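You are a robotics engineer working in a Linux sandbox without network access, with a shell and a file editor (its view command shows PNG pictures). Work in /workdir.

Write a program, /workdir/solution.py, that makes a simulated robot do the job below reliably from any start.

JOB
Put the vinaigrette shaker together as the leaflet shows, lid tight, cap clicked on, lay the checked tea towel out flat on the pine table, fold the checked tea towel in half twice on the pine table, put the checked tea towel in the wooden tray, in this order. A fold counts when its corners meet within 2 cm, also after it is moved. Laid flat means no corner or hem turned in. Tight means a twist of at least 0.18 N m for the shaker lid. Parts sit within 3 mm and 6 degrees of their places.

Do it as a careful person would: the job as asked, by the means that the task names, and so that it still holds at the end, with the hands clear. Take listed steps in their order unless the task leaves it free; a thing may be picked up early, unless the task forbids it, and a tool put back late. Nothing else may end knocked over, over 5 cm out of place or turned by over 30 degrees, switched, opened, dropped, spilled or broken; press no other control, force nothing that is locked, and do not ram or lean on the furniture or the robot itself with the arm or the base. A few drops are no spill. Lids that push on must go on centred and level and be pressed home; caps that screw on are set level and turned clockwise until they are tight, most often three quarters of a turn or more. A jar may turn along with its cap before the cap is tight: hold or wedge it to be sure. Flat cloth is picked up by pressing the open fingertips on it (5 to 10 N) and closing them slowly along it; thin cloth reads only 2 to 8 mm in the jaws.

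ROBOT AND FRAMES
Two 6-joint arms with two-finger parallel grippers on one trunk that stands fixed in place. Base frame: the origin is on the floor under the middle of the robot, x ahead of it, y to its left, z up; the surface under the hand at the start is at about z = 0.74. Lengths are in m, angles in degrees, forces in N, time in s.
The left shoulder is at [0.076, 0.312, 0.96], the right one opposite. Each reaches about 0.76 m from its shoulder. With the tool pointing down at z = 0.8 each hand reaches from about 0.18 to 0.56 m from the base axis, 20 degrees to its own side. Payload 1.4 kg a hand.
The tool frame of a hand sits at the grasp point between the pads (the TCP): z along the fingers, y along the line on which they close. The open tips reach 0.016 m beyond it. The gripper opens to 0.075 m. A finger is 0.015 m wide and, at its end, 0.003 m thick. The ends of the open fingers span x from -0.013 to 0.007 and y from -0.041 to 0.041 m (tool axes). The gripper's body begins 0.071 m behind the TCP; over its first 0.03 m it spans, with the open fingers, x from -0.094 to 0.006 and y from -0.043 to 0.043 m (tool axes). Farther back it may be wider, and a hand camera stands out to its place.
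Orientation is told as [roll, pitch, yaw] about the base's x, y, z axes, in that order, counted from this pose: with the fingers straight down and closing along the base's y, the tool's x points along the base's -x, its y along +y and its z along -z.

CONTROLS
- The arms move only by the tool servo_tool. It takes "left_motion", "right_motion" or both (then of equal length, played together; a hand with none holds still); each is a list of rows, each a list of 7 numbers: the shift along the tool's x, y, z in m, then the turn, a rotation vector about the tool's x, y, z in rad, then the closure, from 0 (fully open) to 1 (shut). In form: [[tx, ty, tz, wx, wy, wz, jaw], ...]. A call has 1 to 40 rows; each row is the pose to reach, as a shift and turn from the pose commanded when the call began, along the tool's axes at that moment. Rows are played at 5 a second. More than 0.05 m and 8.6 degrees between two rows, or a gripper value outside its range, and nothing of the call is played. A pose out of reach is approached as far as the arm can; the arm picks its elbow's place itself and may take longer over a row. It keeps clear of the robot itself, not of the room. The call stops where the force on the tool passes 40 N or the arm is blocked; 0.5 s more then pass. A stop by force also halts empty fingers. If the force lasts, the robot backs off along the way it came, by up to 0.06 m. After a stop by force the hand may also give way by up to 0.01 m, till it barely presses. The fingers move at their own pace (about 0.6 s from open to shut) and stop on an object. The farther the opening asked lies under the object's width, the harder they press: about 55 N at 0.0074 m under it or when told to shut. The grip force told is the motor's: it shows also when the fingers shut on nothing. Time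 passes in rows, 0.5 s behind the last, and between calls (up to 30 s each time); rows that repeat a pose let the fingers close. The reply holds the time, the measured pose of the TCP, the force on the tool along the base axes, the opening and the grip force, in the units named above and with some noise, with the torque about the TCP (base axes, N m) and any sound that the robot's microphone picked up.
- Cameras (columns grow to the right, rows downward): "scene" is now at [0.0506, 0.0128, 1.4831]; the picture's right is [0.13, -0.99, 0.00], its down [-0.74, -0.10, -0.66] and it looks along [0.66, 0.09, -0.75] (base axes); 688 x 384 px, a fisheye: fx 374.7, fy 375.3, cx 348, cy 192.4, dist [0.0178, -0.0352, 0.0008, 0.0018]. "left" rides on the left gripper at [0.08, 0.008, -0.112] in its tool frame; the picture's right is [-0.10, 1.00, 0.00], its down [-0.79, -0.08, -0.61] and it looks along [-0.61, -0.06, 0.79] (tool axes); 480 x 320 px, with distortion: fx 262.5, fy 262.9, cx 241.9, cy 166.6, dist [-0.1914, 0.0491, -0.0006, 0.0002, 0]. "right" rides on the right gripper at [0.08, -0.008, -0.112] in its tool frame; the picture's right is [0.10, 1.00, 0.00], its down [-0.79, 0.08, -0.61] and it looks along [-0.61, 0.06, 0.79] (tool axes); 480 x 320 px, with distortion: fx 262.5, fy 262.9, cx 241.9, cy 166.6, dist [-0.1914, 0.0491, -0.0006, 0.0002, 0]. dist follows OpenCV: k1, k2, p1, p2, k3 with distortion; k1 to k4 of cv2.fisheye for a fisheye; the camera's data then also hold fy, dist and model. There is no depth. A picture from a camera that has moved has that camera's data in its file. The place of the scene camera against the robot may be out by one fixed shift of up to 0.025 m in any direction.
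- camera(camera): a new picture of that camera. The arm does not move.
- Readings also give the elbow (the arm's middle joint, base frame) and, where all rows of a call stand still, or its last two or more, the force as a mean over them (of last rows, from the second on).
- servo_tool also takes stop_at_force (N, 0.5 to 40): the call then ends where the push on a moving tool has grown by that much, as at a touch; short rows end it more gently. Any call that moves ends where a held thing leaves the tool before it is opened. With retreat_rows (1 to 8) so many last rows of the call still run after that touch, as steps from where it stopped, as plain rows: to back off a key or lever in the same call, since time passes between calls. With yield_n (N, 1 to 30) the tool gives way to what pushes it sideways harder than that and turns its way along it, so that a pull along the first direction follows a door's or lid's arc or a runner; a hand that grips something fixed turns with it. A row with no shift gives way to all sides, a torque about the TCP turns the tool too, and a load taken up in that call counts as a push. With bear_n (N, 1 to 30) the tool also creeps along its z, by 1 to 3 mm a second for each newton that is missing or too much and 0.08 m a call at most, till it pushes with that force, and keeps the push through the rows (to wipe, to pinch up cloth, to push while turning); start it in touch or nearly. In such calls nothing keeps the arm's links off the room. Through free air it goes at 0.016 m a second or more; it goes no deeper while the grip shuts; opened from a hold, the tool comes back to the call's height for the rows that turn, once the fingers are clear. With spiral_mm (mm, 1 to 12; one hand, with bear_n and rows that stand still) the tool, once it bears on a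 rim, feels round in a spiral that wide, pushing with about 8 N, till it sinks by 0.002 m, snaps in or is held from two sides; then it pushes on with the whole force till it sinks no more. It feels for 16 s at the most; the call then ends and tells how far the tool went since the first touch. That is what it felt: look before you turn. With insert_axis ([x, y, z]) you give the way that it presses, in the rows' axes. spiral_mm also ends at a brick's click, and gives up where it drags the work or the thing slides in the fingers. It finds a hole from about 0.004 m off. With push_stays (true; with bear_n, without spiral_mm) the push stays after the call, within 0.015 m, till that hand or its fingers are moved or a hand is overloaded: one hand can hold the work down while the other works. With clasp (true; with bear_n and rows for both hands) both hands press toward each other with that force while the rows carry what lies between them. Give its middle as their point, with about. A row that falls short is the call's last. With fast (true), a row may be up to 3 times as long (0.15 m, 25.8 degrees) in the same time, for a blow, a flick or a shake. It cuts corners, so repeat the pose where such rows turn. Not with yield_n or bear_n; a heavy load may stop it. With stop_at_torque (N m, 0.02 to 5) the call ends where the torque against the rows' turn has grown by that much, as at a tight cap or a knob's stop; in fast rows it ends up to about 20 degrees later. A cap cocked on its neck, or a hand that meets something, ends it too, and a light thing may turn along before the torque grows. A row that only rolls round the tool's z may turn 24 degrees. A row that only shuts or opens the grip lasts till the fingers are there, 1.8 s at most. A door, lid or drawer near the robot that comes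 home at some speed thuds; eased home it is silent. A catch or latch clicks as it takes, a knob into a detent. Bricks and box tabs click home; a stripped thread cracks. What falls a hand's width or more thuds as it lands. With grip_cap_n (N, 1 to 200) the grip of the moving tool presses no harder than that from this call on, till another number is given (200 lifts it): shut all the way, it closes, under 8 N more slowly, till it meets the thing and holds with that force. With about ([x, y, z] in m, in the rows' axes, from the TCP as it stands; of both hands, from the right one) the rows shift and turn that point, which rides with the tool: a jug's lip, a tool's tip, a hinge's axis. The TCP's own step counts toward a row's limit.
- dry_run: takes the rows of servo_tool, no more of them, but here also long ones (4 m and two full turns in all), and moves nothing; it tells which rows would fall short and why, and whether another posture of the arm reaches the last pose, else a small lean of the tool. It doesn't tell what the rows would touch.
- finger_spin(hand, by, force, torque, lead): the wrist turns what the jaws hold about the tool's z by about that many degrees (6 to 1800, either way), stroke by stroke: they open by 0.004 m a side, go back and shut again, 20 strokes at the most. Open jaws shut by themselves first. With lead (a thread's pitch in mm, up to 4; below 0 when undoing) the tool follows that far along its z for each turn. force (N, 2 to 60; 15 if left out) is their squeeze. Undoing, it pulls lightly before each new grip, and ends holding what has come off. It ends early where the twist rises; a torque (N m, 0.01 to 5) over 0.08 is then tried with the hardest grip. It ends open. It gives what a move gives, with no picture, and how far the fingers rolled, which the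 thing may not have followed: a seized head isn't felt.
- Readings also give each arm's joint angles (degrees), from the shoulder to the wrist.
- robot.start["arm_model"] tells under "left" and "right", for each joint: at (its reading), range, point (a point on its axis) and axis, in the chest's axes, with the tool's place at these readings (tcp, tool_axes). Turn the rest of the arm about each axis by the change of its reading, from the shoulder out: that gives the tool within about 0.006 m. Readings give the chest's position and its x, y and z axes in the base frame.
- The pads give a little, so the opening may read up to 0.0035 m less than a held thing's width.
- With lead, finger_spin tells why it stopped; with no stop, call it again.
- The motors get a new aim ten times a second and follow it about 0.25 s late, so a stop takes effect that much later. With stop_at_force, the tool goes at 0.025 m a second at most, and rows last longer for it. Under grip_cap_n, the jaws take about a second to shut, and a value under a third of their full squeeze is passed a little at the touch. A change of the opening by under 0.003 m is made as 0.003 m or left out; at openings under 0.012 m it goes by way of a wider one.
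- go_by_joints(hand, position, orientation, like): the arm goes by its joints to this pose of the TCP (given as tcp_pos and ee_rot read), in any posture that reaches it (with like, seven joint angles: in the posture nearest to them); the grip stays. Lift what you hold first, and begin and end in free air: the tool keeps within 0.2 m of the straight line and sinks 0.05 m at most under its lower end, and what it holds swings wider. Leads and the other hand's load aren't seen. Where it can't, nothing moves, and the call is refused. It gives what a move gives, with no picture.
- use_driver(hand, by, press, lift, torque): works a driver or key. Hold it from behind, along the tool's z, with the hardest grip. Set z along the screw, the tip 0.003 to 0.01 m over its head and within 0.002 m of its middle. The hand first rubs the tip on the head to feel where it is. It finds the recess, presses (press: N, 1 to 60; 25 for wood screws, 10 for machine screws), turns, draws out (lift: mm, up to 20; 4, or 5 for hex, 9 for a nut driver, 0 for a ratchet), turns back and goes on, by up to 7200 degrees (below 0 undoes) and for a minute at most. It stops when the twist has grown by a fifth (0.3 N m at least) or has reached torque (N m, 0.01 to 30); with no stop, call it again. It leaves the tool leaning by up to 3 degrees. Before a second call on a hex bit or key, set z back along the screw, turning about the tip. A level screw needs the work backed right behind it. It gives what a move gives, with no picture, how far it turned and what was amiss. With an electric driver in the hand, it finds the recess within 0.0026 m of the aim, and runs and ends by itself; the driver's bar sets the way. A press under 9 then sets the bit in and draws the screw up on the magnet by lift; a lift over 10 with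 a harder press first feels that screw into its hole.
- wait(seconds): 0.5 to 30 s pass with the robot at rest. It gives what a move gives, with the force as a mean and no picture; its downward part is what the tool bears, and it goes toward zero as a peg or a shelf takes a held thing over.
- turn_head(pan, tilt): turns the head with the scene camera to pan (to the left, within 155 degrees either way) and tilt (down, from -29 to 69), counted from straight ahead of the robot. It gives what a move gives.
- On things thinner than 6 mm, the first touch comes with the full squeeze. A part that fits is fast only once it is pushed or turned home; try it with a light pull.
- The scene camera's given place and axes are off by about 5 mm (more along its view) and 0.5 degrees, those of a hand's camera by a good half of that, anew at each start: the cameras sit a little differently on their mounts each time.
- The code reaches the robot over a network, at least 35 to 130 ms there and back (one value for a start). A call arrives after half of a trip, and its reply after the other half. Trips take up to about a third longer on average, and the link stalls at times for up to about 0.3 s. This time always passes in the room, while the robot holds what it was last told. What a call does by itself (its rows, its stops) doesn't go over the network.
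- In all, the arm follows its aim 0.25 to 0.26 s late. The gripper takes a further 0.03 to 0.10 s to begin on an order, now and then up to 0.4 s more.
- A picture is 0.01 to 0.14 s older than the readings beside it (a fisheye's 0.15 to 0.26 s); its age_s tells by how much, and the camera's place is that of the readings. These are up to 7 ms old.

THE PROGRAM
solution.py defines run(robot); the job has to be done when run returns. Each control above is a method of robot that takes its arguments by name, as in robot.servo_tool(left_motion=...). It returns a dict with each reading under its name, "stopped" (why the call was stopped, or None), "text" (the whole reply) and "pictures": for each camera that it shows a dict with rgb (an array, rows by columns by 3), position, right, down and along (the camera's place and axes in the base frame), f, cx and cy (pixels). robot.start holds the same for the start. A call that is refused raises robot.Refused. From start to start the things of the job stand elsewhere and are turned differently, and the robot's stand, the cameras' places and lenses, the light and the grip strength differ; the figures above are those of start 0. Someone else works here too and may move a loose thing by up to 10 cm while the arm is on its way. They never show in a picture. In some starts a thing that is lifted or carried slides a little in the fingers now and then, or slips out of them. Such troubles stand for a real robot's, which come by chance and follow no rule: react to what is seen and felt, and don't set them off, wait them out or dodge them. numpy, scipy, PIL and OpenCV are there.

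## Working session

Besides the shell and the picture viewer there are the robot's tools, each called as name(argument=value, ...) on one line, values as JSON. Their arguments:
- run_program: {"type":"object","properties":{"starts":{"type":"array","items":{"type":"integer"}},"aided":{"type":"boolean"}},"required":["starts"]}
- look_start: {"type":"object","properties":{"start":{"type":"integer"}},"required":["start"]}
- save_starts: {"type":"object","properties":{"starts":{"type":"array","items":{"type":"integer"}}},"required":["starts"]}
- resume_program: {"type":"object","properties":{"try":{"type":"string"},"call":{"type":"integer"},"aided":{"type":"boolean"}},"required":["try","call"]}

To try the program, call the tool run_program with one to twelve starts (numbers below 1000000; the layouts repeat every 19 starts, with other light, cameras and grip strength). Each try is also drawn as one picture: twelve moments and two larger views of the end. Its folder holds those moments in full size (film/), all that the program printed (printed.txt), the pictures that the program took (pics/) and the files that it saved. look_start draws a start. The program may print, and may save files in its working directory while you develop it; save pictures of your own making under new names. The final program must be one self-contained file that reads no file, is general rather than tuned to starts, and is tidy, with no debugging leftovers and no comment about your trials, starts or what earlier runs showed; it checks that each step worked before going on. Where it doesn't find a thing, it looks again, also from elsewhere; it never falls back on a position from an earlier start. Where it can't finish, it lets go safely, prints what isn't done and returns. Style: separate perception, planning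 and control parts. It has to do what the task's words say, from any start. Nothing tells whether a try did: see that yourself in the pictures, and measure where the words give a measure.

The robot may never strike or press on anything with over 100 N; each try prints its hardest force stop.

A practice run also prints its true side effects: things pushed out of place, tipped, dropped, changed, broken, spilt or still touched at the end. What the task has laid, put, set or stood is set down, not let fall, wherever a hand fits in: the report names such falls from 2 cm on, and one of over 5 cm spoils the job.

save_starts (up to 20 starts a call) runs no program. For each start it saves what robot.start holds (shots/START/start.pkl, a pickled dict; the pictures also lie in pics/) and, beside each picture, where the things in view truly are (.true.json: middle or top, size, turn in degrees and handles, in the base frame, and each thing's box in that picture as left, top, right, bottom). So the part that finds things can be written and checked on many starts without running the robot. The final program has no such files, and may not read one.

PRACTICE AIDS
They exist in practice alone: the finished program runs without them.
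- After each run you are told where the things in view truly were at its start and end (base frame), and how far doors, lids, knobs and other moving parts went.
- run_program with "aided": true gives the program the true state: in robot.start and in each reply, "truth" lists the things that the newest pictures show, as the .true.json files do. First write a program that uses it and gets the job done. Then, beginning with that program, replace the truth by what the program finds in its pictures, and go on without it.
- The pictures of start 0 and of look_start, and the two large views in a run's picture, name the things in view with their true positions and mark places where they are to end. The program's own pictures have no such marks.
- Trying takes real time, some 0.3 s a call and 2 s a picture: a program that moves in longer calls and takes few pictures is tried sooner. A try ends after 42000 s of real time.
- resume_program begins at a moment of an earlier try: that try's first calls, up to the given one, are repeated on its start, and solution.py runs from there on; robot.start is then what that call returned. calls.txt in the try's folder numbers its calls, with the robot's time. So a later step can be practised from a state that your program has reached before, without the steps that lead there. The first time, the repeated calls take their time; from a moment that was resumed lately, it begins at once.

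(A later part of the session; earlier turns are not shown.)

```bash
cd /workdir/dev; cat src/30_planning.py; cat dbg.py; cat build.py mk.sh t.sh zz.sh w2.py
```

```text
# ======================================================================================
# Planning
# ======================================================================================

WIDEST = 0.075
OVERHEAD = 0.935
PLATFORM_FRONT, PLATFORM_TOP = 0.137, 0.89


def box_points(x, y, z):
    """Points all over the faces of a box, given its three ranges."""
    points = np.stack(np.meshgrid(*(np.linspace(*span, int((span[1] - span[0]) / 0.012) + 2) for span in (x, y, z))), -1)
    inner = np.zeros(points.shape[:3], bool)
    inner[1:-1, 1:-1, 1:-1] = True
    return points[~inner]


BODY_BOXES = [((-0.095, 0.012), (-0.08, 0.08), (-0.16, -0.066)), ((0.02, 0.095), (-0.022, 0.022), (-0.14, -0.097))]
BODY_POINTS = np.vstack([box_points(*box) for box in BODY_BOXES])
BODY_CORNERS = np.array([corner for box in BODY_BOXES for corner in itertools.product(*box)])


def gripper_points(gap):
    """Points on the gripper, in the tool frame. Each finger is a wedge that widens backward."""
    fingers = []
    for z in np.arange(0.016, -0.066, -0.008):
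        back = np.interp(z, (-0.065, -0.022, 0, 0.016), (-0.09, -0.04, -0.02, -0.009))
        for x in np.linspace(back, 0.006, int(-back / 0.009) + 2):
            fingers += [(x, side * (gap / 2 + out), z) for side in (-1, 1) for out in (0, 0.003 + 0.28 * (0.016 - z))]
    return np.vstack([fingers, BODY_POINTS])


def platform_gaps(points):
    return np.maximum(points[:, 0] - PLATFORM_FRONT, points[:, 2] - PLATFORM_TOP)


class Room:
    """What a gripper has to keep clear of."""

    def __init__(self, layout, parts, heap=True):
        heights = layout.heights * (layout.heights > BOARD_HEIGHT)
        if heap:
            depth = WORKTOP.cell * ndimage.distance_transform_edt(layout.heap)
            heights = np.maximum(heights, np.minimum(2 * depth, 0.075))
        self.layout = layout
        points = np.vstack([WORKTOP.points(TABLE + heights)[heights > 0]] + [part.surface() for part in parts])
        self.tree, self.plan = cKDTree(points), cKDTree(points[:, :2])

    def distance(self, points):
        """How far the nearest of the points is from anything but the table, up to 3 cm."""
        return min(self.tree.query(points, distance_upper_bound=0.03)[0].min(), platform_gaps(points).min(), 0.03)

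    def clearance(self, pose, gap):
        """The same for a gripper. Its fingertips may come near the table, the rest of it not."""
        local = gripper_points(gap)
        points = pose.to_base(local)
        over = points[:, 2] - TABLE - BOARD_HEIGHT * (self.layout.board.distance(points) < 0)
        return min(self.distance(points), (over + 0.008 * (local[:, 2] > -0.01)).min())

    def elbow_room(self, places):
        """The level distance of places from the nearest thing."""
        return self.plan.query(np.asarray(places)[..., :2])[0]


def body_gaps(balls):
    """How much room an arm's balls have before the robot keeps them from its own platform and trunk."""
    x, y, z = balls.T
    beyond = np.array([[x - 0.181, z - 0.854], [x, abs(y) - 0.2]])
    return np.linalg.norm(np.maximum(beyond, 0), axis=1).min(0) - Chain.RADII


def body_gap(arm, q):
    return body_gaps(arm.chain.balls(q)).min()


def arm_gaps(postures):
    """The room between the two arms at {arm: joint angles}: for each ball of one, and for the grippers' bodies."""
    these, those = (arm.chain.balls(q) for arm, q in postures.items())
    this, that = (arm.chain.forward(q) for arm, q in postures.items())
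    points = that.to_local(this.to_base(BODY_POINTS[::3]))
    bodies = [norm(points - np.clip(points, *np.transpose(box))).min() for box in BODY_BOXES]
    return vec((norm(these[:, None] - those) - Chain.RADII[:, None] - Chain.RADII).min(0), bodies)


def arm_gap(arms, poses):
    """The least room between the two arms at {arm: Pose}; an arm that is not named stays where it is."""
    return arm_gaps({arm: arm.joints_for(poses[arm]) if arm in poses else arm.goal for arm in arms}).min()


def leant_into_reach(arm, pose, margin=5, about=None):
    """The pose, leant about its TCP or another point no more than it takes for the arm to reach it; or None."""
    side = np.cross(heading(arm.outward(pose.p)), UP)
    for lean in sorted(range(-39, 121, 3), key=abs):
        leant = pose.turned(rotation(side * lean), pose.p if about is None else about)
        if arm.margin(leant) > margin:
            return leant
    return None


def reaching(arm, point, yaw=None, lean=0.0):
    """A pose at a point, as near to this yaw and outward lean as the arm can do."""
    out = arm.outward(point)
    yaw = out if yaw is None else out + np.clip(wrap(yaw - out), -100, 100)
    pose = leant_into_reach(arm, Pose(vec(point), tool_axes(yaw, lean, out)))
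    if pose is None:
        raise Trouble(f"the {arm.name} arm does not reach {np.round(point, 2)}")
    return pose


def overhead(arm, pose, height=OVERHEAD):
    """The pose, raised to a height at which the hand passes over everything."""
    raised = Pose(at_height(pose.p, max(pose.p[2], height)), pose.R)
    return leant_into_reach(arm, raised) or reaching(arm, raised.p)


def parking(arm):
    return Pose(vec(0.2, 0.5 * arm.side, 1.0), tool_axes(40 * arm.side, 10))


def board_viewpoints(arm, board):
    """Poses, high over the parts, from which a hand's camera sees the board in varied ways."""
    x, y = board.centre
    if arm.side > 0:
        places = [(0.24, y + 0.02, 0.94, 0), (x - 0.02, y + 0.09, 0.94, -80), (0.44, y - 0.02, 0.95, -110),
                  (x - 0.02, y - 0.09, 0.94, 75), (0.26, y - 0.17, 0.97, 40), (0.40, y - 0.2, 0.96, 70)]
    else:
        places = [(0.23, y - 0.17, 0.96, 25), (0.26, y - 0.24, 0.94, 65), (0.36, y - 0.20, 0.95, 95),
                  (0.42, y - 0.27, 0.93, 125), (0.34, y - 0.36, 0.98, 90)]
    return [reaching(arm, vec(point), yaw) for *point, yaw in places]


def tray_viewpoints(arm, tray):
    x, y = tray.centre
    places = [(x + 0.02, y - 0.02, 0.95, 40), (x + 0.09, y, 0.96, -10), (x, y - 0.03, 0.95, -95)]
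    return [reaching(arm, vec(point), yaw) for *point, yaw in places]


def search_viewpoints(arm, board, wide):
    """Poses from which the camera covers where the parts may be; `wide` gives other ones."""
    y = board.centre[1]
    if wide:
        places = [(0.3, y + 0.16, 1.0, 30), (0.48, y + 0.1, 0.97, -60), (0.5, y - 0.1, 0.97, 0),
                  (0.42, y - 0.27, 0.97, -30), (0.27, y - 0.25, 0.97, -100), (0.27, y - 0.05, 0.97, 60)]
    else:
        places = [(0.3, y + 0.05, 0.97, -60), (0.47, y, 0.96, -20), (0.45, y - 0.17, 0.96, -40), (0.3, y - 0.17, 0.97, 30)]
    return [reaching(arm, vec(point), yaw) for *point, yaw in places]


def close_viewpoints(arm, part, room):
    """Two poses from which the camera sees a part from close by and from different sides."""
    point = vec(np.clip(part.middle[0], 0.26, 0.5), part.middle[1], max(part.surface()[:, 2].max() + 0.07, 0.86))
    poses = []
    for turn in (-45, 45):
        choices = [reaching(arm, point + UP * rise, arm.outward(point) + turn) for rise in (0, 0.04, 0.08)]
        poses.append(next((pose for pose in choices if room.clearance(pose, WIDEST) > 0.025), choices[-1]))
    return poses


@dataclass
class Grasp:
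    """How a kind of part is taken: the TCP's height over its foot, and the squeeze."""
    height: float
    force: float


GRASPS = {BOTTLE: Grasp(0.105, 35), STRAINER: Grasp(0.0245, 20), LID: Grasp(0.02, 45), CAP: Grasp(0.02, 40),
          SHAKER: Grasp(LID_SEAT + 0.02, 45)}


def gap_for(kind):
    return min(2 * kind.radius + 0.022, WIDEST)


def awkwardness(arm, pose, room, gap, rise=0.04):
    """The cost of a pose that is come at from above; infinite where it can't be used."""
    poses = (pose, pose.raised(rise))
    margin = min(arm.margin(each) for each in poses)
    clearance = min(room.clearance(each, gap) for each in poses) if margin > 3 else 0
    if clearance < 0.005:
        return math.inf
    q = arm.joints_for(pose)
    spare = body_gap(arm, q)
    if spare < -0.004:
        return math.inf
    return 3 * max(1 - margin / 15, 0) + 4 * max(1 - clearance / 0.02, 0) + 6 * max(1 - spare / 0.03, 0) + abs(q[5]) / 120


def best(options):
    """The choice of the cheapest (cost, choice), or None if none can be used."""
    cost, choice = min(options, key=lambda option: option[0], default=(math.inf, None))
    return choice if cost < math.inf else None


def spun(pose, angle):
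    return Pose(pose.p, pose.R @ rotation(UP * angle))


def plan_grasp(arm, part, room):
    """The tool's pose for taking a part that stands or leans, or None."""
    options, gap = [], gap_for(part.kind)
    for lean, spin in itertools.product((0, -10, 10, -20, 20, 30), range(0, 360, 15)):
        tips = Pose(UP * (GRASPS[part.kind].height - 0.01), tool_axes(0, lean))
        pose = spun(part.pose, spin).then(tips.backed(0.01))
        options.append((awkwardness(arm, pose, room, gap) + abs(lean) / 8 + 8 * abs(pose.R[2, 1]), pose))
    return best(options)


def plan_placing(arm, grip, goal, room, roll=None):
    """The tool's pose that puts a part, held at `grip` in the tool frame, in the place of `goal`.

    The part is round, so the tool may be anywhere about its axis: by choice at this wrist roll.
    """
    options = []
    for spin in range(0, 360, 5):
        pose = spun(goal.pose, spin).then(grip.inverse())
        cost = awkwardness(arm, pose, room, gap_for(goal.kind))
        if roll is not None and cost < math.inf:
            cost += abs(arm.joints_for(pose)[5] - roll) / 8
        options.append((cost, pose))
    return best(options)


def free_places(arm, room, radius, clear):
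    """Level places, in easy reach, for a foot of this radius, with their costs: `clear` off all else is best."""
    layout = room.layout
    points = Grid((0.27, 0.52), (-0.15, 0.55), 0.01).points(TABLE).reshape(-1, 3)
    edge, space = layout.board.distance(points), room.elbow_room(points)
    points[edge < 0, 2] += BOARD_HEIGHT
    reach = norm((points - arm.chain.base)[:, :2])
    usable = (abs(edge) > radius + 0.012) & (space > radius + 0.025) & (reach < 0.42) & (reach > 0.26)
    usable &= layout.at(points, grown(layout.bare, -22)) > 0
    costs = 40 * np.maximum(clear - space, 0) + 8 * abs(reach - 0.34)
    return points[usable], costs[usable]


def plan_site(arm, room, bottle):
    """Where to stand the bottle for the work: on the pine by choice, where its rim shows best."""
    points, costs = free_places(arm, room, BOTTLE.radius, 0.11)
    left_of_board = points[:, 1] > room.layout.board.centre[1]
    costs = costs + 0.7 * (points[:, 2] > TABLE) + 0.7 * left_of_board + 2 * norm((points - bottle.middle)[:, :2])
    return best(zip(costs, points))


def plan_stand(arm, room):
    """Where the shaker is to end: beyond the board from where the towel will lie."""
    points, costs = free_places(arm, room, BOTTLE.radius, 0.11)
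    return best(zip(costs + 20 * abs(room.layout.board.centre[1] + 0.13 - points[:, 1]), points))


def standing(kind, foot):
    return Part(kind, Pose(vec(foot), np.eye(3)))


def lying_grasps(bottle, pitches, height):
    """Tool poses across a lying bottle; at a positive pitch the fingers point toward its foot."""
    for pitch, side in itertools.product(pitches, (0, 180)):
        way = bearing(-bottle.axis)
        yield pitch, Pose(bottle.at(height), tool_axes(way + side, pitch, way))


def plan_raising(arm, bottle, site, room):
    """A grasp on the lying bottle with which it can be stood on the site, or None."""
    options = []
    for pitch, pose in lying_grasps(bottle, range(30, 61, 10), 0.07):
        cost = awkwardness(arm, pose, room, WIDEST)
        if cost < math.inf and plan_placing(arm, pose.inverse().then(bottle.pose), standing(BOTTLE, site), room):
            options.append((cost + abs(pitch - 50) / 20, pose))
    return best(options)


def plan_relaying(arm, bottle, site, room):
    """A grasp on the lying bottle, and the tool's pose that lays it where it can be raised."""
    grasps = sorted(((awkwardness(arm, pose, room, WIDEST) + abs(pitch) / 25, pose)
                     for pitch, pose in lying_grasps(bottle, range(-40, 41, 10), 0.06)), key=lambda option: option[0])
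    points, costs = free_places(arm, room, 0.045, 0.1)
    for (cost, grasp), point in itertools.product(grasps[:3], points[np.argsort(costs)][:60:6]):
        for turn in (90, -90, 120, -120, 150, -150, 180) if cost < math.inf else ():
            turned = rotation(UP * (arm.outward(point) + turn - bearing(bottle.axis)))
            shift = point + UP * BOTTLE.radius - bottle.middle
            pose, laid = (each.turned(turned, bottle.middle).shifted(shift) for each in (grasp, bottle.pose))
            laid = Part(BOTTLE, laid)
            level = len({room.layout.board.distance(laid.at(height)) < 0.005 for height in (0, 0.06, 0.12)}) == 1
            if (level and room.distance(laid.surface()) > 0.015 and awkwardness(arm, pose, room, WIDEST) < 4
                    and plan_raising(arm, laid, site, room)):
                return grasp, pose
    return None


STROKE, THREAD_PITCH = 105, 0.004
MEETING = vec(0.36, 0.22, 0.99)


def screwing_grasp(arm, point):
    """The pose at a point from which the wrist has its whole stroke to turn clockwise."""
    return reaching(arm, point, arm.outward(point) + STROKE)


def screwing(arm, centre, angle):
    """The poses that turn what the tool holds clockwise about an upright, as far as the arm can."""
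    poses = []
    for turned in np.linspace(0, angle, math.ceil(abs(angle) / 5) + 1)[1:]:
        pose = arm.target.turned(rotation(-UP * turned), centre).raised(-THREAD_PITCH * max(turned, 0) / 360)
        if arm.margin(pose) < 3:
            break
        poses.append(pose)
    return poses


def bottle_hold(arm, shaker):
    """The level pose in which this arm holds the bottle that hangs from its lid."""
    point = shaker.at(0.025)
    return Pose(point, tool_axes(arm.outward(point), 90))

import pickle, time, zlib, base64, traceback
np.set_printoptions(precision=3, suppress=True, linewidth=200)
LOG = {'calls': [], 'views': [], 'lines': [], 'states': {}, 'data': []}
TRUTH = {}
CALL0 = [0]
def ncall(): return CALL0[0] + len(LOG['calls'])
def trace(*a, level=1):
    s = f'[{ncall()}] ' + ' '.join(f'{x:.4g}' if isinstance(x, (float, np.floating)) else str(x).replace('np.float64', '') for x in a)
    LOG['lines'].append(s)
    if level == 0: print(s)
    if level == 2 and a[0] != 'settle': LOG['lines'].pop()
def trace_view(v): v.call = ncall(); v.truth = dict(TRUTH); LOG['views'].append(v)
def keep(name, *a): LOG['data'].append((ncall(), name, a))
KNOWN = {h + x for h in ('left', 'right') for x in ['_tcp_pos', '_ee_rot', '_force', '_torque', '_opening', '_grip_force', '_joint angles', '_elbow', '_mean force', " joints allow a turn about the tool's z of"]} | {'time', 'chest position', 'chest axes', 'head pan, tilt'}
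class Spy:
    def __init__(s, robot):
        s.robot = robot; s.start = robot.start; s.Refused = robot.Refused; s.note(robot.start); s.t0 = time.time()
    def note(s, r):
        for t in r.get('truth') or []: TRUTH[t['name']] = t
    def __getattr__(s, name):
        def f(**a):
            r = getattr(s.robot, name)(**a); s.note(r)
            LOG['calls'].append((name, a, {k: v for k, v in r.items() if k != 'pictures'}))
            extra = [l for l in r['text'].split('\n') if l.split(':')[0] not in KNOWN and not l.startswith('stops so far')]
            if extra and name != 'camera': trace('   >', ' | '.join(extra)[:300])
            return r
        return f
def plain(o):
    if isinstance(o, Kind): return ("@kind", o.name)
    if isinstance(o, (Pose, View, Slab, Arm, Chain)) or hasattr(o, '__dataclass_fields__') or type(o).__name__ in ('Scene', 'World', 'Layout'):
        return ('@', type(o).__name__, {k: plain(v) for k, v in o.__dict__.items()})
    if isinstance(o, dict): return {plain(k) if isinstance(k, Kind) else k: plain(v) for k, v in o.items()}
    if isinstance(o, list): return [plain(v) for v in o]
    if isinstance(o, tuple): return tuple(plain(v) for v in o)
    return o
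def unplain(o):
    if isinstance(o, tuple) and len(o) == 2 and isinstance(o[0], str) and o[0] == "@kind": return KINDS[o[1]]
    if isinstance(o, tuple) and len(o) == 3 and isinstance(o[0], str) and o[0] == '@':
        x = object.__new__(globals()[o[1]]); x.__dict__.update({k: unplain(v) for k, v in o[2].items()}); return x
    if isinstance(o, dict): return {unplain(k): unplain(v) for k, v in o.items()}
    if isinstance(o, list): return [unplain(v) for v in o]
    if isinstance(o, tuple): return tuple(unplain(v) for v in o)
    return o
def checkpoint(name, rig, extra=None):
    LOG['states'][name] = (ncall(), pickle.dumps(plain((rig.arms, rig.scene_error, extra)))); trace('checkpoint', name)
def restore(robot, blob):
    n, s = pickle.loads(zlib.decompress(base64.b64decode(blob))); CALL0[0] = n
    rig = object.__new__(Rig); rig.robot = robot; rig.sounds = []
    rig.arms, rig.scene_error, extra = unplain(pickle.loads(s)); rig.left, rig.right = rig.arms; RIG[0] = rig
    return rig, extra
def save_log(robot):
    open('trace.txt', 'w').write('\n'.join(LOG['lines']) + '\n')
    pickle.dump(plain(LOG), open('log.pkl', 'wb')); print('real', round(time.time() - robot.t0), 'calls', ncall())
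def debug_run(robot, body):
    robot = Spy(robot)
    try: body(robot)
    except Exception: trace(traceback.format_exc()[-350:], level=0)
    finally: save_log(robot)
def load_log(name): return unplain(pickle.load(open(f'/workdir/runs/{name}/log.pkl', 'rb')))

TNAMES = {'shaker': 'shaker lid', 'bottle with the strainer': 'strainer insert', 'bottle': 'vinaigrette shaker', 'strainer': 'strainer insert', 'lid': 'shaker lid', 'cap': 'spout cap'}
def verdict(part):
    t = TRUTH.get(TNAMES[part.kind.name])
    return '' if not t else f"err {(((part.at(0.122) if part.kind is SHAKER else part.at(0.119) if part.kind is OPEN_SHAKER else part.middle) - t['centre']) * 1000).round(1)} t{part.tilt:.0f}/{t['tilt']}"
def truths(*names):
    return ' '.join(f"{n}{TRUTH[TNAMES[n]]['centre']}t{TRUTH[TNAMES[n]]['tilt']}y{TRUTH[TNAMES[n]]['yaw']:.0f}" for n in names or list(TNAMES)[2:] if TNAMES[n] in TRUTH)
KINDS = {k.name: k for k in (BOTTLE, STRAINER, LID, CAP, SHAKER, OPEN_SHAKER)}
def towel_truth(corner=None):
    t = TRUTH.get('checked tea towel')
    if not t: return ''
    c = np.array(t['own_corners'])
    if corner is None: return f"open {t['lies_open']} top {t['top_z']} " + ' '.join(str(x) for x in c)
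    k = norm((c - corner.tip)[:, :2]).argmin()
    return f'c{k} err {((corner.tip - c[k]) * 1000).round(0)}'
def towel_held(arm):
    RIG[0].look(arm); t = TRUTH.get('checked tea towel')
    if not t: return ''
    d = np.array(t['own_corners']) - arm.pose.to_base(TIPS); k = norm(d).argmin()
    return f'holds c{k} at {(d[k] * 1000).round(0)}'
RIG = [None]
def C(): return np.array(TRUTH['checked tea towel']['own_corners']) if 'checked tea towel' in TRUTH else np.zeros((4,3))
def mm(v): return (np.asarray(v)*1000).round(0).astype(int).tolist()
def near_truth(p,r=0.06): return {k:mm(d) for k,d in enumerate(C()-p) if norm(d)<r}
def gaps():
    c=C(); t=TRUTH.get('checked tea towel',{}); return 'c1-c0',mm(c[1]-c[0]),'c2-c3',mm(c[2]-c[3]),'c3-c0',mm(c[3]-c[0]),'max',round(1000*norm(c[:,None]-c).max()),round(1000*norm((c[:,None]-c)[...,:2]).max()),'open',t.get('lies_open'),'top',t.get('top_z')
def spy(name,*arms):
    for a in arms or [None]: RIG[0].look(a)
    trace(name,mm(C()-(0,0,TABLE)),[(mm(a.pose.to_base(TIPS)-a.target.to_base(TIPS)),near_truth(a.pose.to_base(TIPS),0.08)) for a in arms if a])
"""build.py final | build.py EXPERIMENT.py [try checkpoint]"""
import sys, glob, pickle, zlib, base64
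def source(debug):
    s = ''.join(open(f).read() for f in sorted(glob.glob('/workdir/dev/src/*.py')))
    if debug: return s + open('/workdir/dev/dbg.py').read()
    return ''.join(l for l in s.splitlines(True) if '#DBG' not in l)
if __name__ == '__main__':
    if sys.argv[1] == 'final': s = source(False)
    else:
        s = source(True)
        if len(sys.argv) > 2:
            st = pickle.load(open(f'/workdir/runs/{sys.argv[2]}/log.pkl', 'rb'))['states'][sys.argv[3]]
            s += f'\nBLOB = {base64.b64encode(zlib.compress(pickle.dumps(st)))!r}\n'; print('resume', sys.argv[2], 'call', st[0])
        s += '\n' + open(sys.argv[1]).read() + '\ndef run(robot): debug_run(robot, body)\n'
    compile(s, 'solution.py', 'exec'); open('/workdir/solution.py', 'w').write(s)
#!/bin/bash
# mk.sh LIB RUN CHECKPOINT 'body'
cd /workdir/dev; cat $1 > /tmp/x.py; printf 'def body(robot):\n    job=resume(robot); rig=job.rig; L,R=rig.arms\n    %s\n' "$4" >> /tmp/x.py; python3 build.py /tmp/x.py $2 $3
#!/bin/bash
# t.sh RUN : trace without settle lines
grep -v settle /workdir/runs/$1/trace.txt | cut -c1-${2:-250}
#!/bin/bash
# zz.sh RUN FIRST cols scale
cd /workdir/dev; python3 z.py $1:$(python3 -c "
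from env import *
print('+'.join(str(v.call) for v in load_log('$1')['views'][$2:]))") ${3:-4} ${4:-0.6}
"""w2.py PREFIX WORD [cols scale] : scene views taken just before trace lines with WORD"""
from env import *
from v9 import mark
import glob
ims=[]
for d in sorted(glob.glob(f'/workdir/runs/{sys.argv[1]}_*')):
    r=d.split('/')[-1]
    try: L=load_log(r)
    except Exception as e: print(r,e); continue
    for l in L['lines']:
        if l.split(' ')[1:2] and l.split(' ')[1] in sys.argv[2].split(','):
            n=int(l[1:l.index(']')]); vs=[v for v in L['views'] if v.fisheye and v.call<=n]
            im=cv2.resize(mark(vs[-1])[90:370,130:570],(550,350),interpolation=cv2.INTER_CUBIC)
            cv2.putText(im,f"{r[9:]}:{n} {l.split(' ')[1]}",(4,20),0,0.7,(255,255,0),2); ims.append(im)
print(len(ims)); show(ims[:30],int(sys.argv[3]) if len(sys.argv)>3 else 5,float(sys.argv[4]) if len(sys.argv)>4 else 0.65)
```

```bash
cd /workdir/dev; ls /workdir/runs | grep 030; python3 w2.py 030 flaps 5 0.62; grep -h -E "flaps|TROUBLE|stretched|trailed|pinched" /workdir/runs/030_start62/trace.txt /workdir/runs/030_start57/trace.txt | cut -c1-330
```

```text
030_start57
030_start58
030_start59
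030_start60
030_start61
030_start62
030_start63
030_start66
030_start67
030_start73
15
[282] pinched 0.0024 0.188 holds c3 at [ 12.   6. -18.]
[287] trailed Corner(tip=array([ 0.383, -0.108,  0.74 ]), inward=array([ 0.04 , -0.999,  0.   ]), angle=90) c1 err [-2. -3. -1.]
[295] pinched 0.002 -87.83 holds c1 at [-6. 25. -1.]
[309] stretched 0.5878 open 0.19 top 1.1 [ 0.306 -0.116  0.855] [0.309 0.277 1.095] [0.33  0.031 0.857] [ 0.286 -0.326  1.068]
[311] flaps [(array([0.37 , 0.031, 0.74 ]), 104, 28, 'c2 err [ 0. -3. -4.]'), (array([ 0.356, -0.123,  0.74 ]), 100, 13, 'c0 err [-0. -1. -2.]')] open 0.36 top 0.836 [ 0.356 -0.122  0.742] [0.551 0.254 0.828] [0.37  0.034 0.744] [ 0.535 -0.332  0.806]
[327] pinched 0.0024 -17.12 holds c2 at [ 5.  2. 19.]
[338] pinched 0.0022 -2.872 holds c0 at [-14.   1.  10.]
[350] stretched 0.6239 open 0.13 top 1.11 [ 0.274 -0.367  1.099] [0.311 0.046 0.854] [0.313 0.268 1.11 ] [ 0.306 -0.118  0.86 ]
[352] flaps [(array([0.344, 0.04 , 0.74 ]), 85, 31, 'c1 err [-3. -4. -1.]'), (array([ 0.386, -0.104,  0.74 ]), 135, 1, 'c3 err [ 1. 16. -1.]')] open 0.38 top 0.843 [ 0.526 -0.371  0.84 ] [0.347 0.044 0.741] [0.555 0.244 0.843] [ 0.385 -0.12   0.741]
[365] pinched 0.0022 -16.61 holds c1 at [-1.  4.  2.]
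[373] stretched 0.4667 open 0.1 top 1.145 [ 0.434 -0.3    1.126] [0.479 0.18  1.128] [0.503 0.172 0.81 ] [ 0.475 -0.3    0.837]
[393] pinched 0.0024 41.34 holds c2 at [ 4.  5. -2.]
[404] pinched 0.0016 -48.83 holds c3 at [ 6. -2. -8.]
[246] pinched 0.0025 -0.1216 holds c3 at [-2. -3. -8.]
[251] trailed Corner(tip=array([ 0.39 , -0.112,  0.74 ]), inward=array([-0.394, -0.919,  0.   ]), angle=90) c1 err [-13.  -4.  -5.]
[258] pinched 0.0035 -113.5 holds c1 at [20. 19. -6.]
[267] stretched 0.5197 open 0.18 top 1.105 [ 0.198 -0.094  0.896] [0.292 0.2   1.099] [0.314 0.005 0.823] [ 0.281 -0.328  1.082]
[269] flaps [(array([0.325, 0.014, 0.74 ]), 80, 7, 'c2 err [-6.  1. -2.]'), (array([ 0.312, -0.102,  0.74 ]), 93, 24, 'c0 err [-5.  0. -1.]')] open 0.35 top 0.84 [ 0.317 -0.102  0.741] [0.533 0.19  0.831] [0.331 0.013 0.742] [ 0.522 -0.321  0.819]
[285] pinched 0.0025 -7.448 holds c0 at [-15.   2.  10.]
[296] pinched 0.0018 -12.01 holds c2 at [-11.   2.  19.]
[308] stretched 0.621 open 0.14 top 1.109 [ 0.27  -0.392  1.094] [0.306 0.001 0.861] [0.275 0.241 1.109] [ 0.301 -0.17   0.85 ]
[310] flaps [(array([ 0.338, -0.007,  0.74 ]), 80, 11, 'c1 err [-2.  2. -1.]'), (array([ 0.335, -0.155,  0.74 ]), 123, 1, 'c3 err [-28.  10.  -1.]')] open 0.39 top 0.84 [ 0.519 -0.392  0.836] [ 0.34  -0.009  0.741] [0.516 0.23  0.84 ] [ 0.363 -0.165  0.741]
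[323] pinched 0.002 -24.11 holds c1 at [-3.  3. -3.]
[330] stretched 0.4505 open 0.13 top 1.145 [ 0.427 -0.313  1.134] [0.449 0.144 1.126] [0.487 0.164 0.816] [ 0.467 -0.023  1.015]
[348] pinched 0.002 45.2 holds c2 at [10. 11. 11.]
[360] pinched 0.0027 -60.4 holds c0 at [ 12. -29.  16.]
```

View /workdir/view/a.png

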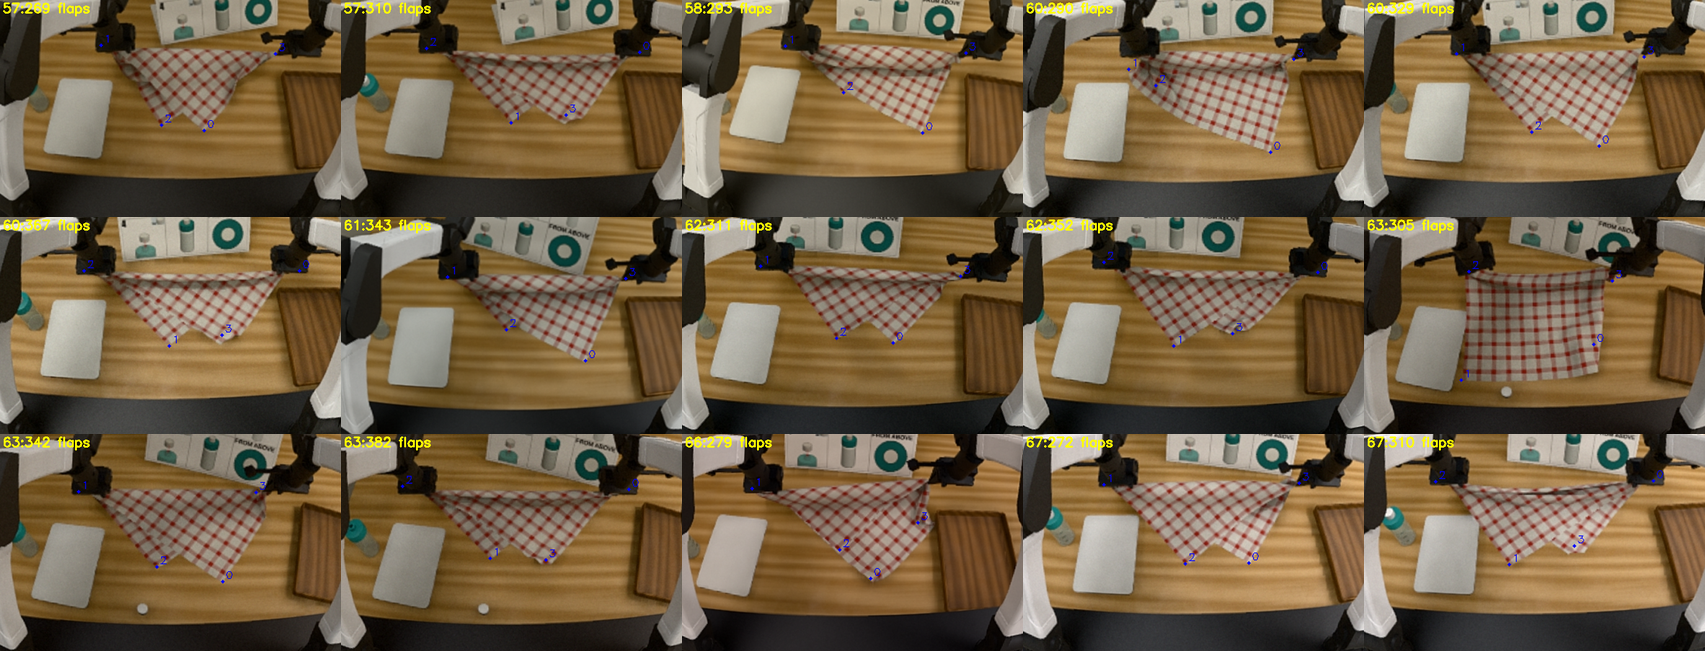

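```bash
cd /workdir/dev; cat env.py fake.py fk.py | head -120; python3 - <<'E'
import json,glob
for k in range(19):
    f=sorted(glob.glob(f'/workdir/shots/{k}/pics/*scene*.true.json'))[0]
    t=json.load(open(f)); t=t if isinstance(t,list) else t.get('things',t)
    if k==0: print([ (x['name'],list(x)) for x in t])
    d={x['name']:x for x in t}
    print(k,[(n,d[n].get('centre'),d[n].get('size'),d[n].get('yaw')) for n in d if 'leaf' in n or 'board' in n or 'tray' in n or 'card' in n])
E
```

```text
import sys; sys.path.insert(0,'/workdir/dev')
import build, mont, glob, json
open('/tmp/sol_dev.py','w').write(build.source(True)); sys.path.insert(0,'/tmp')
from sol_dev import *
import sol_dev
def show(ims,cols=2,scale=1.0,out='/workdir/view/a.png'): mont.mont([np.ascontiguousarray(i) for i in ims],out,cols,scale)
"""A kinematic stand-in that replays one scene picture, to catch plain errors in motion code."""
from env import *
class FakeRig(Rig):
    def __init__(s,run,cp='cal'):
        s.L=load_log(run); st=unplain(pickle.loads(s.L['states'][cp][1])); s.arms,s.scene_error,s.extra=st; s.left,s.right=s.arms; s.sounds=[]; s.rows=0; sol_dev.RIG[0]=s; s.views=[]; s.room=None; s.worst=1
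    def _servo(s,arms,motions,options):
        s.rows+=len(next(iter(motions.values())))
        for a in arms: a.q=a.goal.copy(); a.opening=max(a.gap,0.002); a.force=-a.load*1.2
        return False
    def play(s,tracks,**o):
        if s.room:
            for a,steps in tracks.items():
                for st in steps:
                    P=a.chain.true_pose(st.q,a.errors); c=s.room.distance(P.to_base(gripper_points(st.gap)))
                    if c<0.008: print('  close',a.name,P.p,round(c,3))
        return Rig.play(s,tracks,**o)
    def look(s,arm=None): return s.view
def guard_play(s,tracks,**o):
    n=len(next(iter(tracks.values()))); g=[arm_gap(s.arms,{a:a.chain.true_pose(tracks[a][k].q,a.errors) for a in tracks}) for k in range(n)]; b=[body_gap(a,st.q) for a in tracks for st in tracks[a]]
    if min(g)<0.028 or min(b)<0.003: print('  guard',round(min(g),3),np.argmin(g),n,round(min(b),3),[tracks[a][-1] and a.chain.forward(tracks[a][-1].q).p for a in tracks])
    return _play(s,tracks,**o)
_play=FakeRig.play; FakeRig.play=guard_play
from fake import *
src=open('/tmp/x.py').read(); exec(src)
rig=FakeRig(sys.argv[1],sys.argv[2]); layout,parts,spread=rig.extra; job=Folder(rig,layout,parts.values()); job.parts=parts; rig.room=job.room
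n=rig.L['states'][sys.argv[2]][0]; rig.view=[v for v in rig.L['views'] if v.fisheye and v.call<=n+1][-1]; sol_dev.TRUTH.update(rig.view.truth)
resume=lambda r: job
if len(sys.argv)>3: exec(sys.argv[3])
import time; t0=time.time(); body(None); print(time.time()-t0,[l[10:] for l in sol_dev.LOG["lines"] if "carry" in l]); print("rows",rig.rows)
[('vinaigrette shaker', ['name', 'centre', 'size', 'yaw', 'tilt', 'foot_top_z', 'box']), ('strainer insert', ['name', 'centre', 'size', 'yaw', 'tilt', 'foot_top_z', 'box']), ('shaker lid', ['name', 'centre', 'size', 'yaw', 'tilt', 'foot_top_z', 'box']), ('spout cap', ['name', 'centre', 'size', 'yaw', 'tilt', 'foot_top_z', 'box']), ('checked tea towel', ['name', 'centre', 'corners', 'top_z', 'own_corners', 'lies_open', 'box']), ('pine table', ['name', 'top', 'size', 'yaw']), ('linen tray', ['name', 'top', 'size', 'yaw']), ('prep board', ['name', 'centre', 'size', 'yaw', 'tilt', 'foot_top_z', 'box']), ('wooden tray', ['name', 'centre', 'size', 'yaw', 'tilt', 'foot_top_z', 'box'])]
0 [('linen tray', None, [0.223, 0.293], -91.0), ('prep board', [0.355, 0.25, 0.743], [0.17, 0.24, 0.007], -92.0), ('wooden tray', [0.347, -0.467, 0.755], [0.235, 0.305, 0.03], -91.0)]
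1 [('linen tray', None, [0.223, 0.293], -100.0), ('prep board', [0.402, 0.265, 0.743], [0.17, 0.24, 0.007], -97.0), ('wooden tray', [0.325, -0.437, 0.755], [0.235, 0.305, 0.03], -100.0)]
2 [('linen tray', None, [0.223, 0.293], -98.0), ('prep board', [0.36, 0.299, 0.743], [0.17, 0.24, 0.007], -93.0), ('wooden tray', [0.325, -0.364, 0.755], [0.235, 0.305, 0.03], -98.0)]
3 [('linen tray', None, [0.223, 0.293], -90.0), ('prep board', [0.355, 0.25, 0.743], [0.17, 0.24, 0.007], -90.0), ('wooden tray', [0.35, -0.468, 0.755], [0.235, 0.305, 0.03], -90.0)]
4 [('linen tray', None, [0.223, 0.293], -90.0), ('prep board', [0.355, 0.25, 0.743], [0.17, 0.24, 0.007], -90.0)]
5 [('linen tray', None, [0.223, 0.293], -99.0), ('prep board', [0.36, 0.296, 0.743], [0.17, 0.24, 0.007], -94.0)]
6 [('linen tray', None, [0.223, 0.293], -108.0), ('prep board', [0.346, 0.282, 0.743], [0.17, 0.24, 0.007], -97.0), ('wooden tray', [0.353, -0.488, 0.755], [0.235, 0.305, 0.03], -108.0)]
7 [('linen tray', None, [0.223, 0.293], -102.0), ('prep board', [0.312, 0.282, 0.743], [0.17, 0.24, 0.007], -100.0), ('wooden tray', [0.331, -0.417, 0.755], [0.235, 0.305, 0.03], -102.0)]
8 [('linen tray', None, [0.223, 0.293], -97.0), ('prep board', [0.362, 0.258, 0.743], [0.17, 0.24, 0.007], -88.0)]
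9 [('linen tray', None, [0.223, 0.293], -92.0), ('prep board', [0.355, 0.339, 0.743], [0.17, 0.24, 0.007], -97.0), ('wooden tray', [0.328, -0.369, 0.755], [0.235, 0.305, 0.03], -92.0)]
10 [('linen tray', None, [0.223, 0.293], -86.0), ('prep board', [0.355, 0.25, 0.743], [0.17, 0.24, 0.007], -90.0), ('wooden tray', [0.348, -0.493, 0.755], [0.235, 0.305, 0.03], -86.0)]
11 [('linen tray', None, [0.223, 0.293], -95.0), ('prep board', [0.355, 0.248, 0.743], [0.17, 0.24, 0.007], -86.0)]
12 [('linen tray', None, [0.223, 0.293], -83.0), ('prep board', [0.36, 0.251, 0.743], [0.17, 0.24, 0.007], -91.0), ('wooden tray', [0.352, -0.455, 0.755], [0.235, 0.305, 0.03], -83.0)]
13 [('linen tray', None, [0.223, 0.293], -81.0), ('prep board', [0.355, 0.35, 0.743], [0.17, 0.24, 0.007], -90.0), ('wooden tray', [0.329, -0.378, 0.755], [0.235, 0.305, 0.03], -81.0)]
14 [('linen tray', None, [0.223, 0.293], -90.0), ('prep board', [0.362, 0.185, 0.743], [0.17, 0.24, 0.007], -93.0), ('wooden tray', [0.32, -0.508, 0.755], [0.235, 0.305, 0.03], -90.0)]
15 [('linen tray', None, [0.223, 0.293], -79.0), ('prep board', [0.344, 0.274, 0.743], [0.17, 0.24, 0.007], -79.0), ('wooden tray', [0.357, -0.484, 0.755], [0.235, 0.305, 0.03], -79.0)]
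16 [('linen tray', None, [0.223, 0.293], -80.0), ('prep board', [0.353, 0.152, 0.743], [0.17, 0.24, 0.007], -91.0), ('wooden tray', [0.335, -0.552, 0.755], [0.235, 0.305, 0.03], -80.0)]
17 [('linen tray', None, [0.223, 0.293], -76.0), ('prep board', [0.355, 0.25, 0.743], [0.17, 0.24, 0.007], -90.0), ('wooden tray', [0.349, -0.45, 0.755], [0.235, 0.305, 0.03], -76.0)]
18 [('linen tray', None, [0.223, 0.293], -75.0), ('prep board', [0.355, 0.15, 0.743], [0.17, 0.24, 0.007], -90.0), ('wooden tray', [0.344, -0.56, 0.755], [0.235, 0.305, 0.03], -75.0)]
```

```bash
cd /workdir/dev; cat > /tmp/q.py <<'E'
from env import *
ims=[]
for k in range(19):
    s=pickle.load(open(f'/workdir/shots/{k}/start.pkl','rb')); p=s['pictures']['scene']; v=View(p,camera_pose(p))
    g=Grid((0.13,0.85),(-0.72,0.55),0.003)
    im=v.from_above(v.rgb,g)[::-1,::-1].copy()
    for x in (0.235,0.58,0.62):
        r=int((0.85-x)/0.003); im[r,::3]=(0,255,255)
    c=int((0.55-0)/0.003); im[::3,c]=(0,255,0)
    cv2.putText(im,str(k),(4,20),0,0.7,(255,255,0),2); ims.append(im)
show(ims,4,1.0)
E
cp /tmp/q.py q1.py; python3 q1.py
```

```text
(no output)
```

View /workdir/view/a.png

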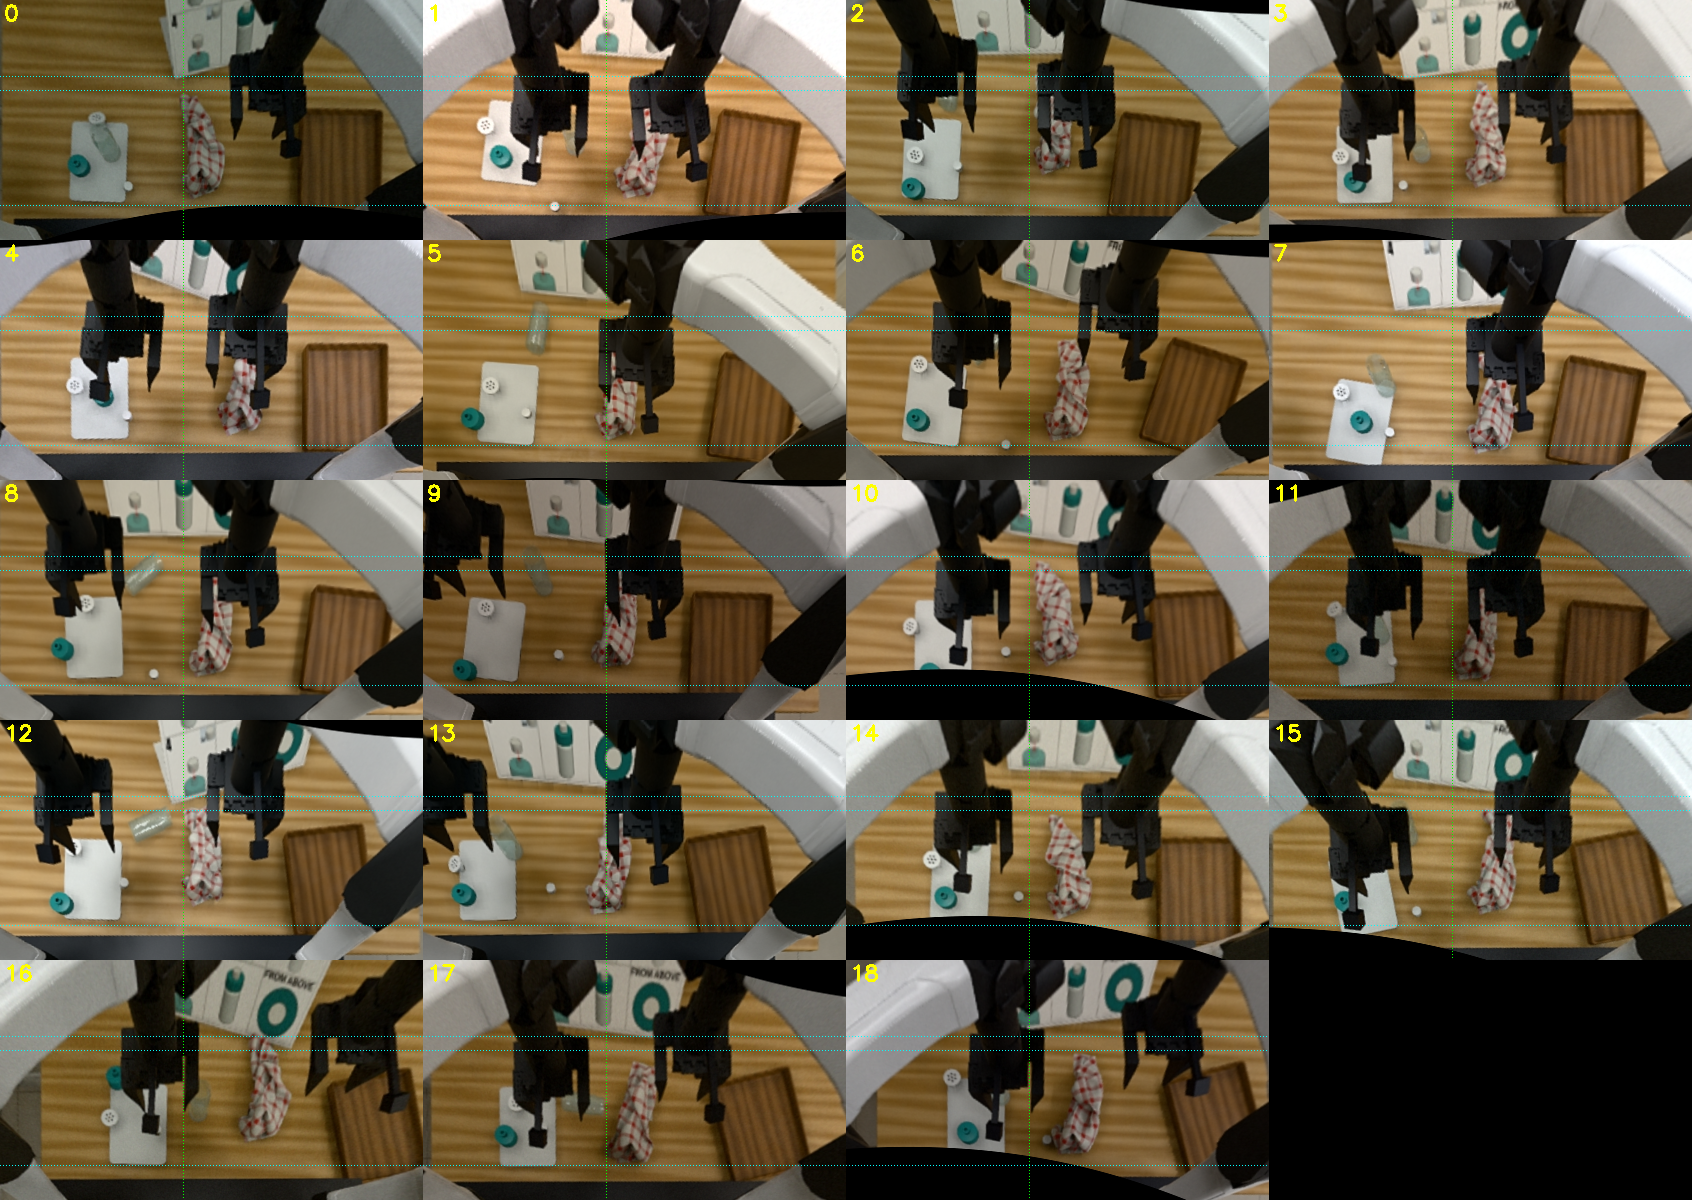

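```bash
cd /workdir/dev; cat > /tmp/q.py <<'E'
from env import *
from v9 import mark
def top_weave(cloth):
    weaves=[]; left=cloth.checks
    for _ in range(8):
        if len(left)<4: break
        seed=left[np.argmin(norm(left-left.mean(0)))]
        weave=Weave(cloth.checks,seed,weave_yaw(cloth.checks[norm(cloth.checks-seed)<0.065],0),0.005); weaves.append(weave)
        left=left[cKDTree(np.vstack([weave.points,seed])).query(left)[0]>0.001]
    return max(weaves,key=lambda w:len(w.points)),[len(w.points) for w in weaves]
ims=[]
for d in sorted(glob.glob('/workdir/runs/030_*')):
    r=d.split('/')[-1]; L=load_log(r)
    if 'done' not in L['states']: continue
    arms,err,(layout,parts)=unplain(pickle.loads(L['states']['done'][1]))
    for l in L['lines']:
        if l.split(' ')[1:2]==['flaps']:
            n=int(l[1:l.index(']')]); v=[v for v in L['views'] if v.fisheye and v.call<=n][-1]; sol_dev.TRUTH.update(v.truth)
            rep=L['calls'][n-2][2]; hands=[]
            for a in arms: a.read(rep); hands.append(a.pose.to_base(TIPS))
            cloth=Cloth(v,layout); w,ns=top_weave(cloth); yaw=weave_yaw(w.points,0)
            out=[]
            for c in corners_of(cloth.contour,bluntest=140):
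                if min(norm(h-c.tip) for h in hands)<0.2: continue
                out.append((list(near_truth(c.tip,0.045)),round(c.angle),mm(norm(w.points-c.tip[:2]).min()),[(round(wrap(bearing(h-c.tip)-yaw,90)),mm(norm(h-c.tip))) for h in hands]))
            print(r[9:],n,ns[:4],round(yaw),out)
            im=v.from_above(v.rgb,CLOTH)[::-1,::-1].copy()
            for p in w.points: cv2.circle(im,tuple(int(x) for x in (np.array(CLOTH.shape)-1-CLOTH.cells(p))[::-1]),3,(0,0,255),-1)
            cv2.putText(im,f'{r[9:]}:{n}',(90,20),0,0.7,(255,255,0),2); ims.append(im[:,80:520])
show(ims,4,0.95)
E
cp /tmp/q.py q2.py; python3 q2.py
```

```text
57 269 [26, 2, 2, 6] 43 [([2], 80, 73, [(-5, 264), (-13, 401)]), ([0], 93, 32, [(9, 353), (0, 318)])]
57 310 [31, 1, 1, 1] -37 [([1], 80, 101, [(-2, 303), (-27, 425)]), ([3], 123, 25, [(11, 427), (-13, 304)])]
58 293 [29, 2, 8, 1] -32 [([0], 93, 27, [(-1, 444), (0, 261)])]
60 290 [38, 4, 7, 2] -22 [([0], 90, 29, [(-12, 466), (2, 286)])]
60 329 [45, 8, 3] -36 [([0], 90, 31, [(3, 455), (6, 303)]), ([2], 92, 69, [(-10, 292), (-21, 396)])]
60 367 [29, 10, 1, 3] -38 [([1], 91, 95, [(-1, 305), (-24, 428)]), ([3], 107, 23, [(11, 417), (-13, 315)])]
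61 343 [33, 2, 2, 1] -31 [([0], 92, 31, [(-1, 439), (1, 268)]), ([2], 103, 53, [(-7, 213), (-40, 368)])]
62 311 [30, 13, 2, 1] 35 [([0], 100, 114, [(25, 417), (4, 281)]), ([2], 104, 13, [(12, 286), (-12, 403)])]
62 352 [31, 33, 5, 1] 35 [([1], 85, 28, [(8, 310), (-10, 443)]), ([3], 135, 79, [(28, 399), (-5, 300)])]
63 305 [68, 1, 1, 5] 3 [([], 107, 43, [(-40, 450), (-13, 274)]), ([1], 87, 25, [(-2, 298), (32, 491)])]
63 342 [46, 9, 1, 2] -38 [([2], 107, 93, [(-6, 301), (-20, 371)]), ([0], 78, 35, [(4, 461), (9, 291)])]
63 382 [30, 32, 1, 1] -40 [([1], 86, 83, [(2, 304), (-27, 416)]), ([3], 122, 37, [(13, 445), (-11, 293)])]
66 279 [15, 24, 1, 1] 44 [([0], 122, 43, [(9, 413), (13, 322)])]
67 272 [43, 11, 1, 2] 41 [([0], 92, 124, [(21, 446), (14, 266)]), ([2], 92, 15, [(6, 314), (-7, 382)])]
67 310 [30, 35, 8, 1] 35 [([3], 130, 107, [(30, 445), (6, 282)]), ([1], 98, 18, [(8, 305), (-7, 457)])]
```

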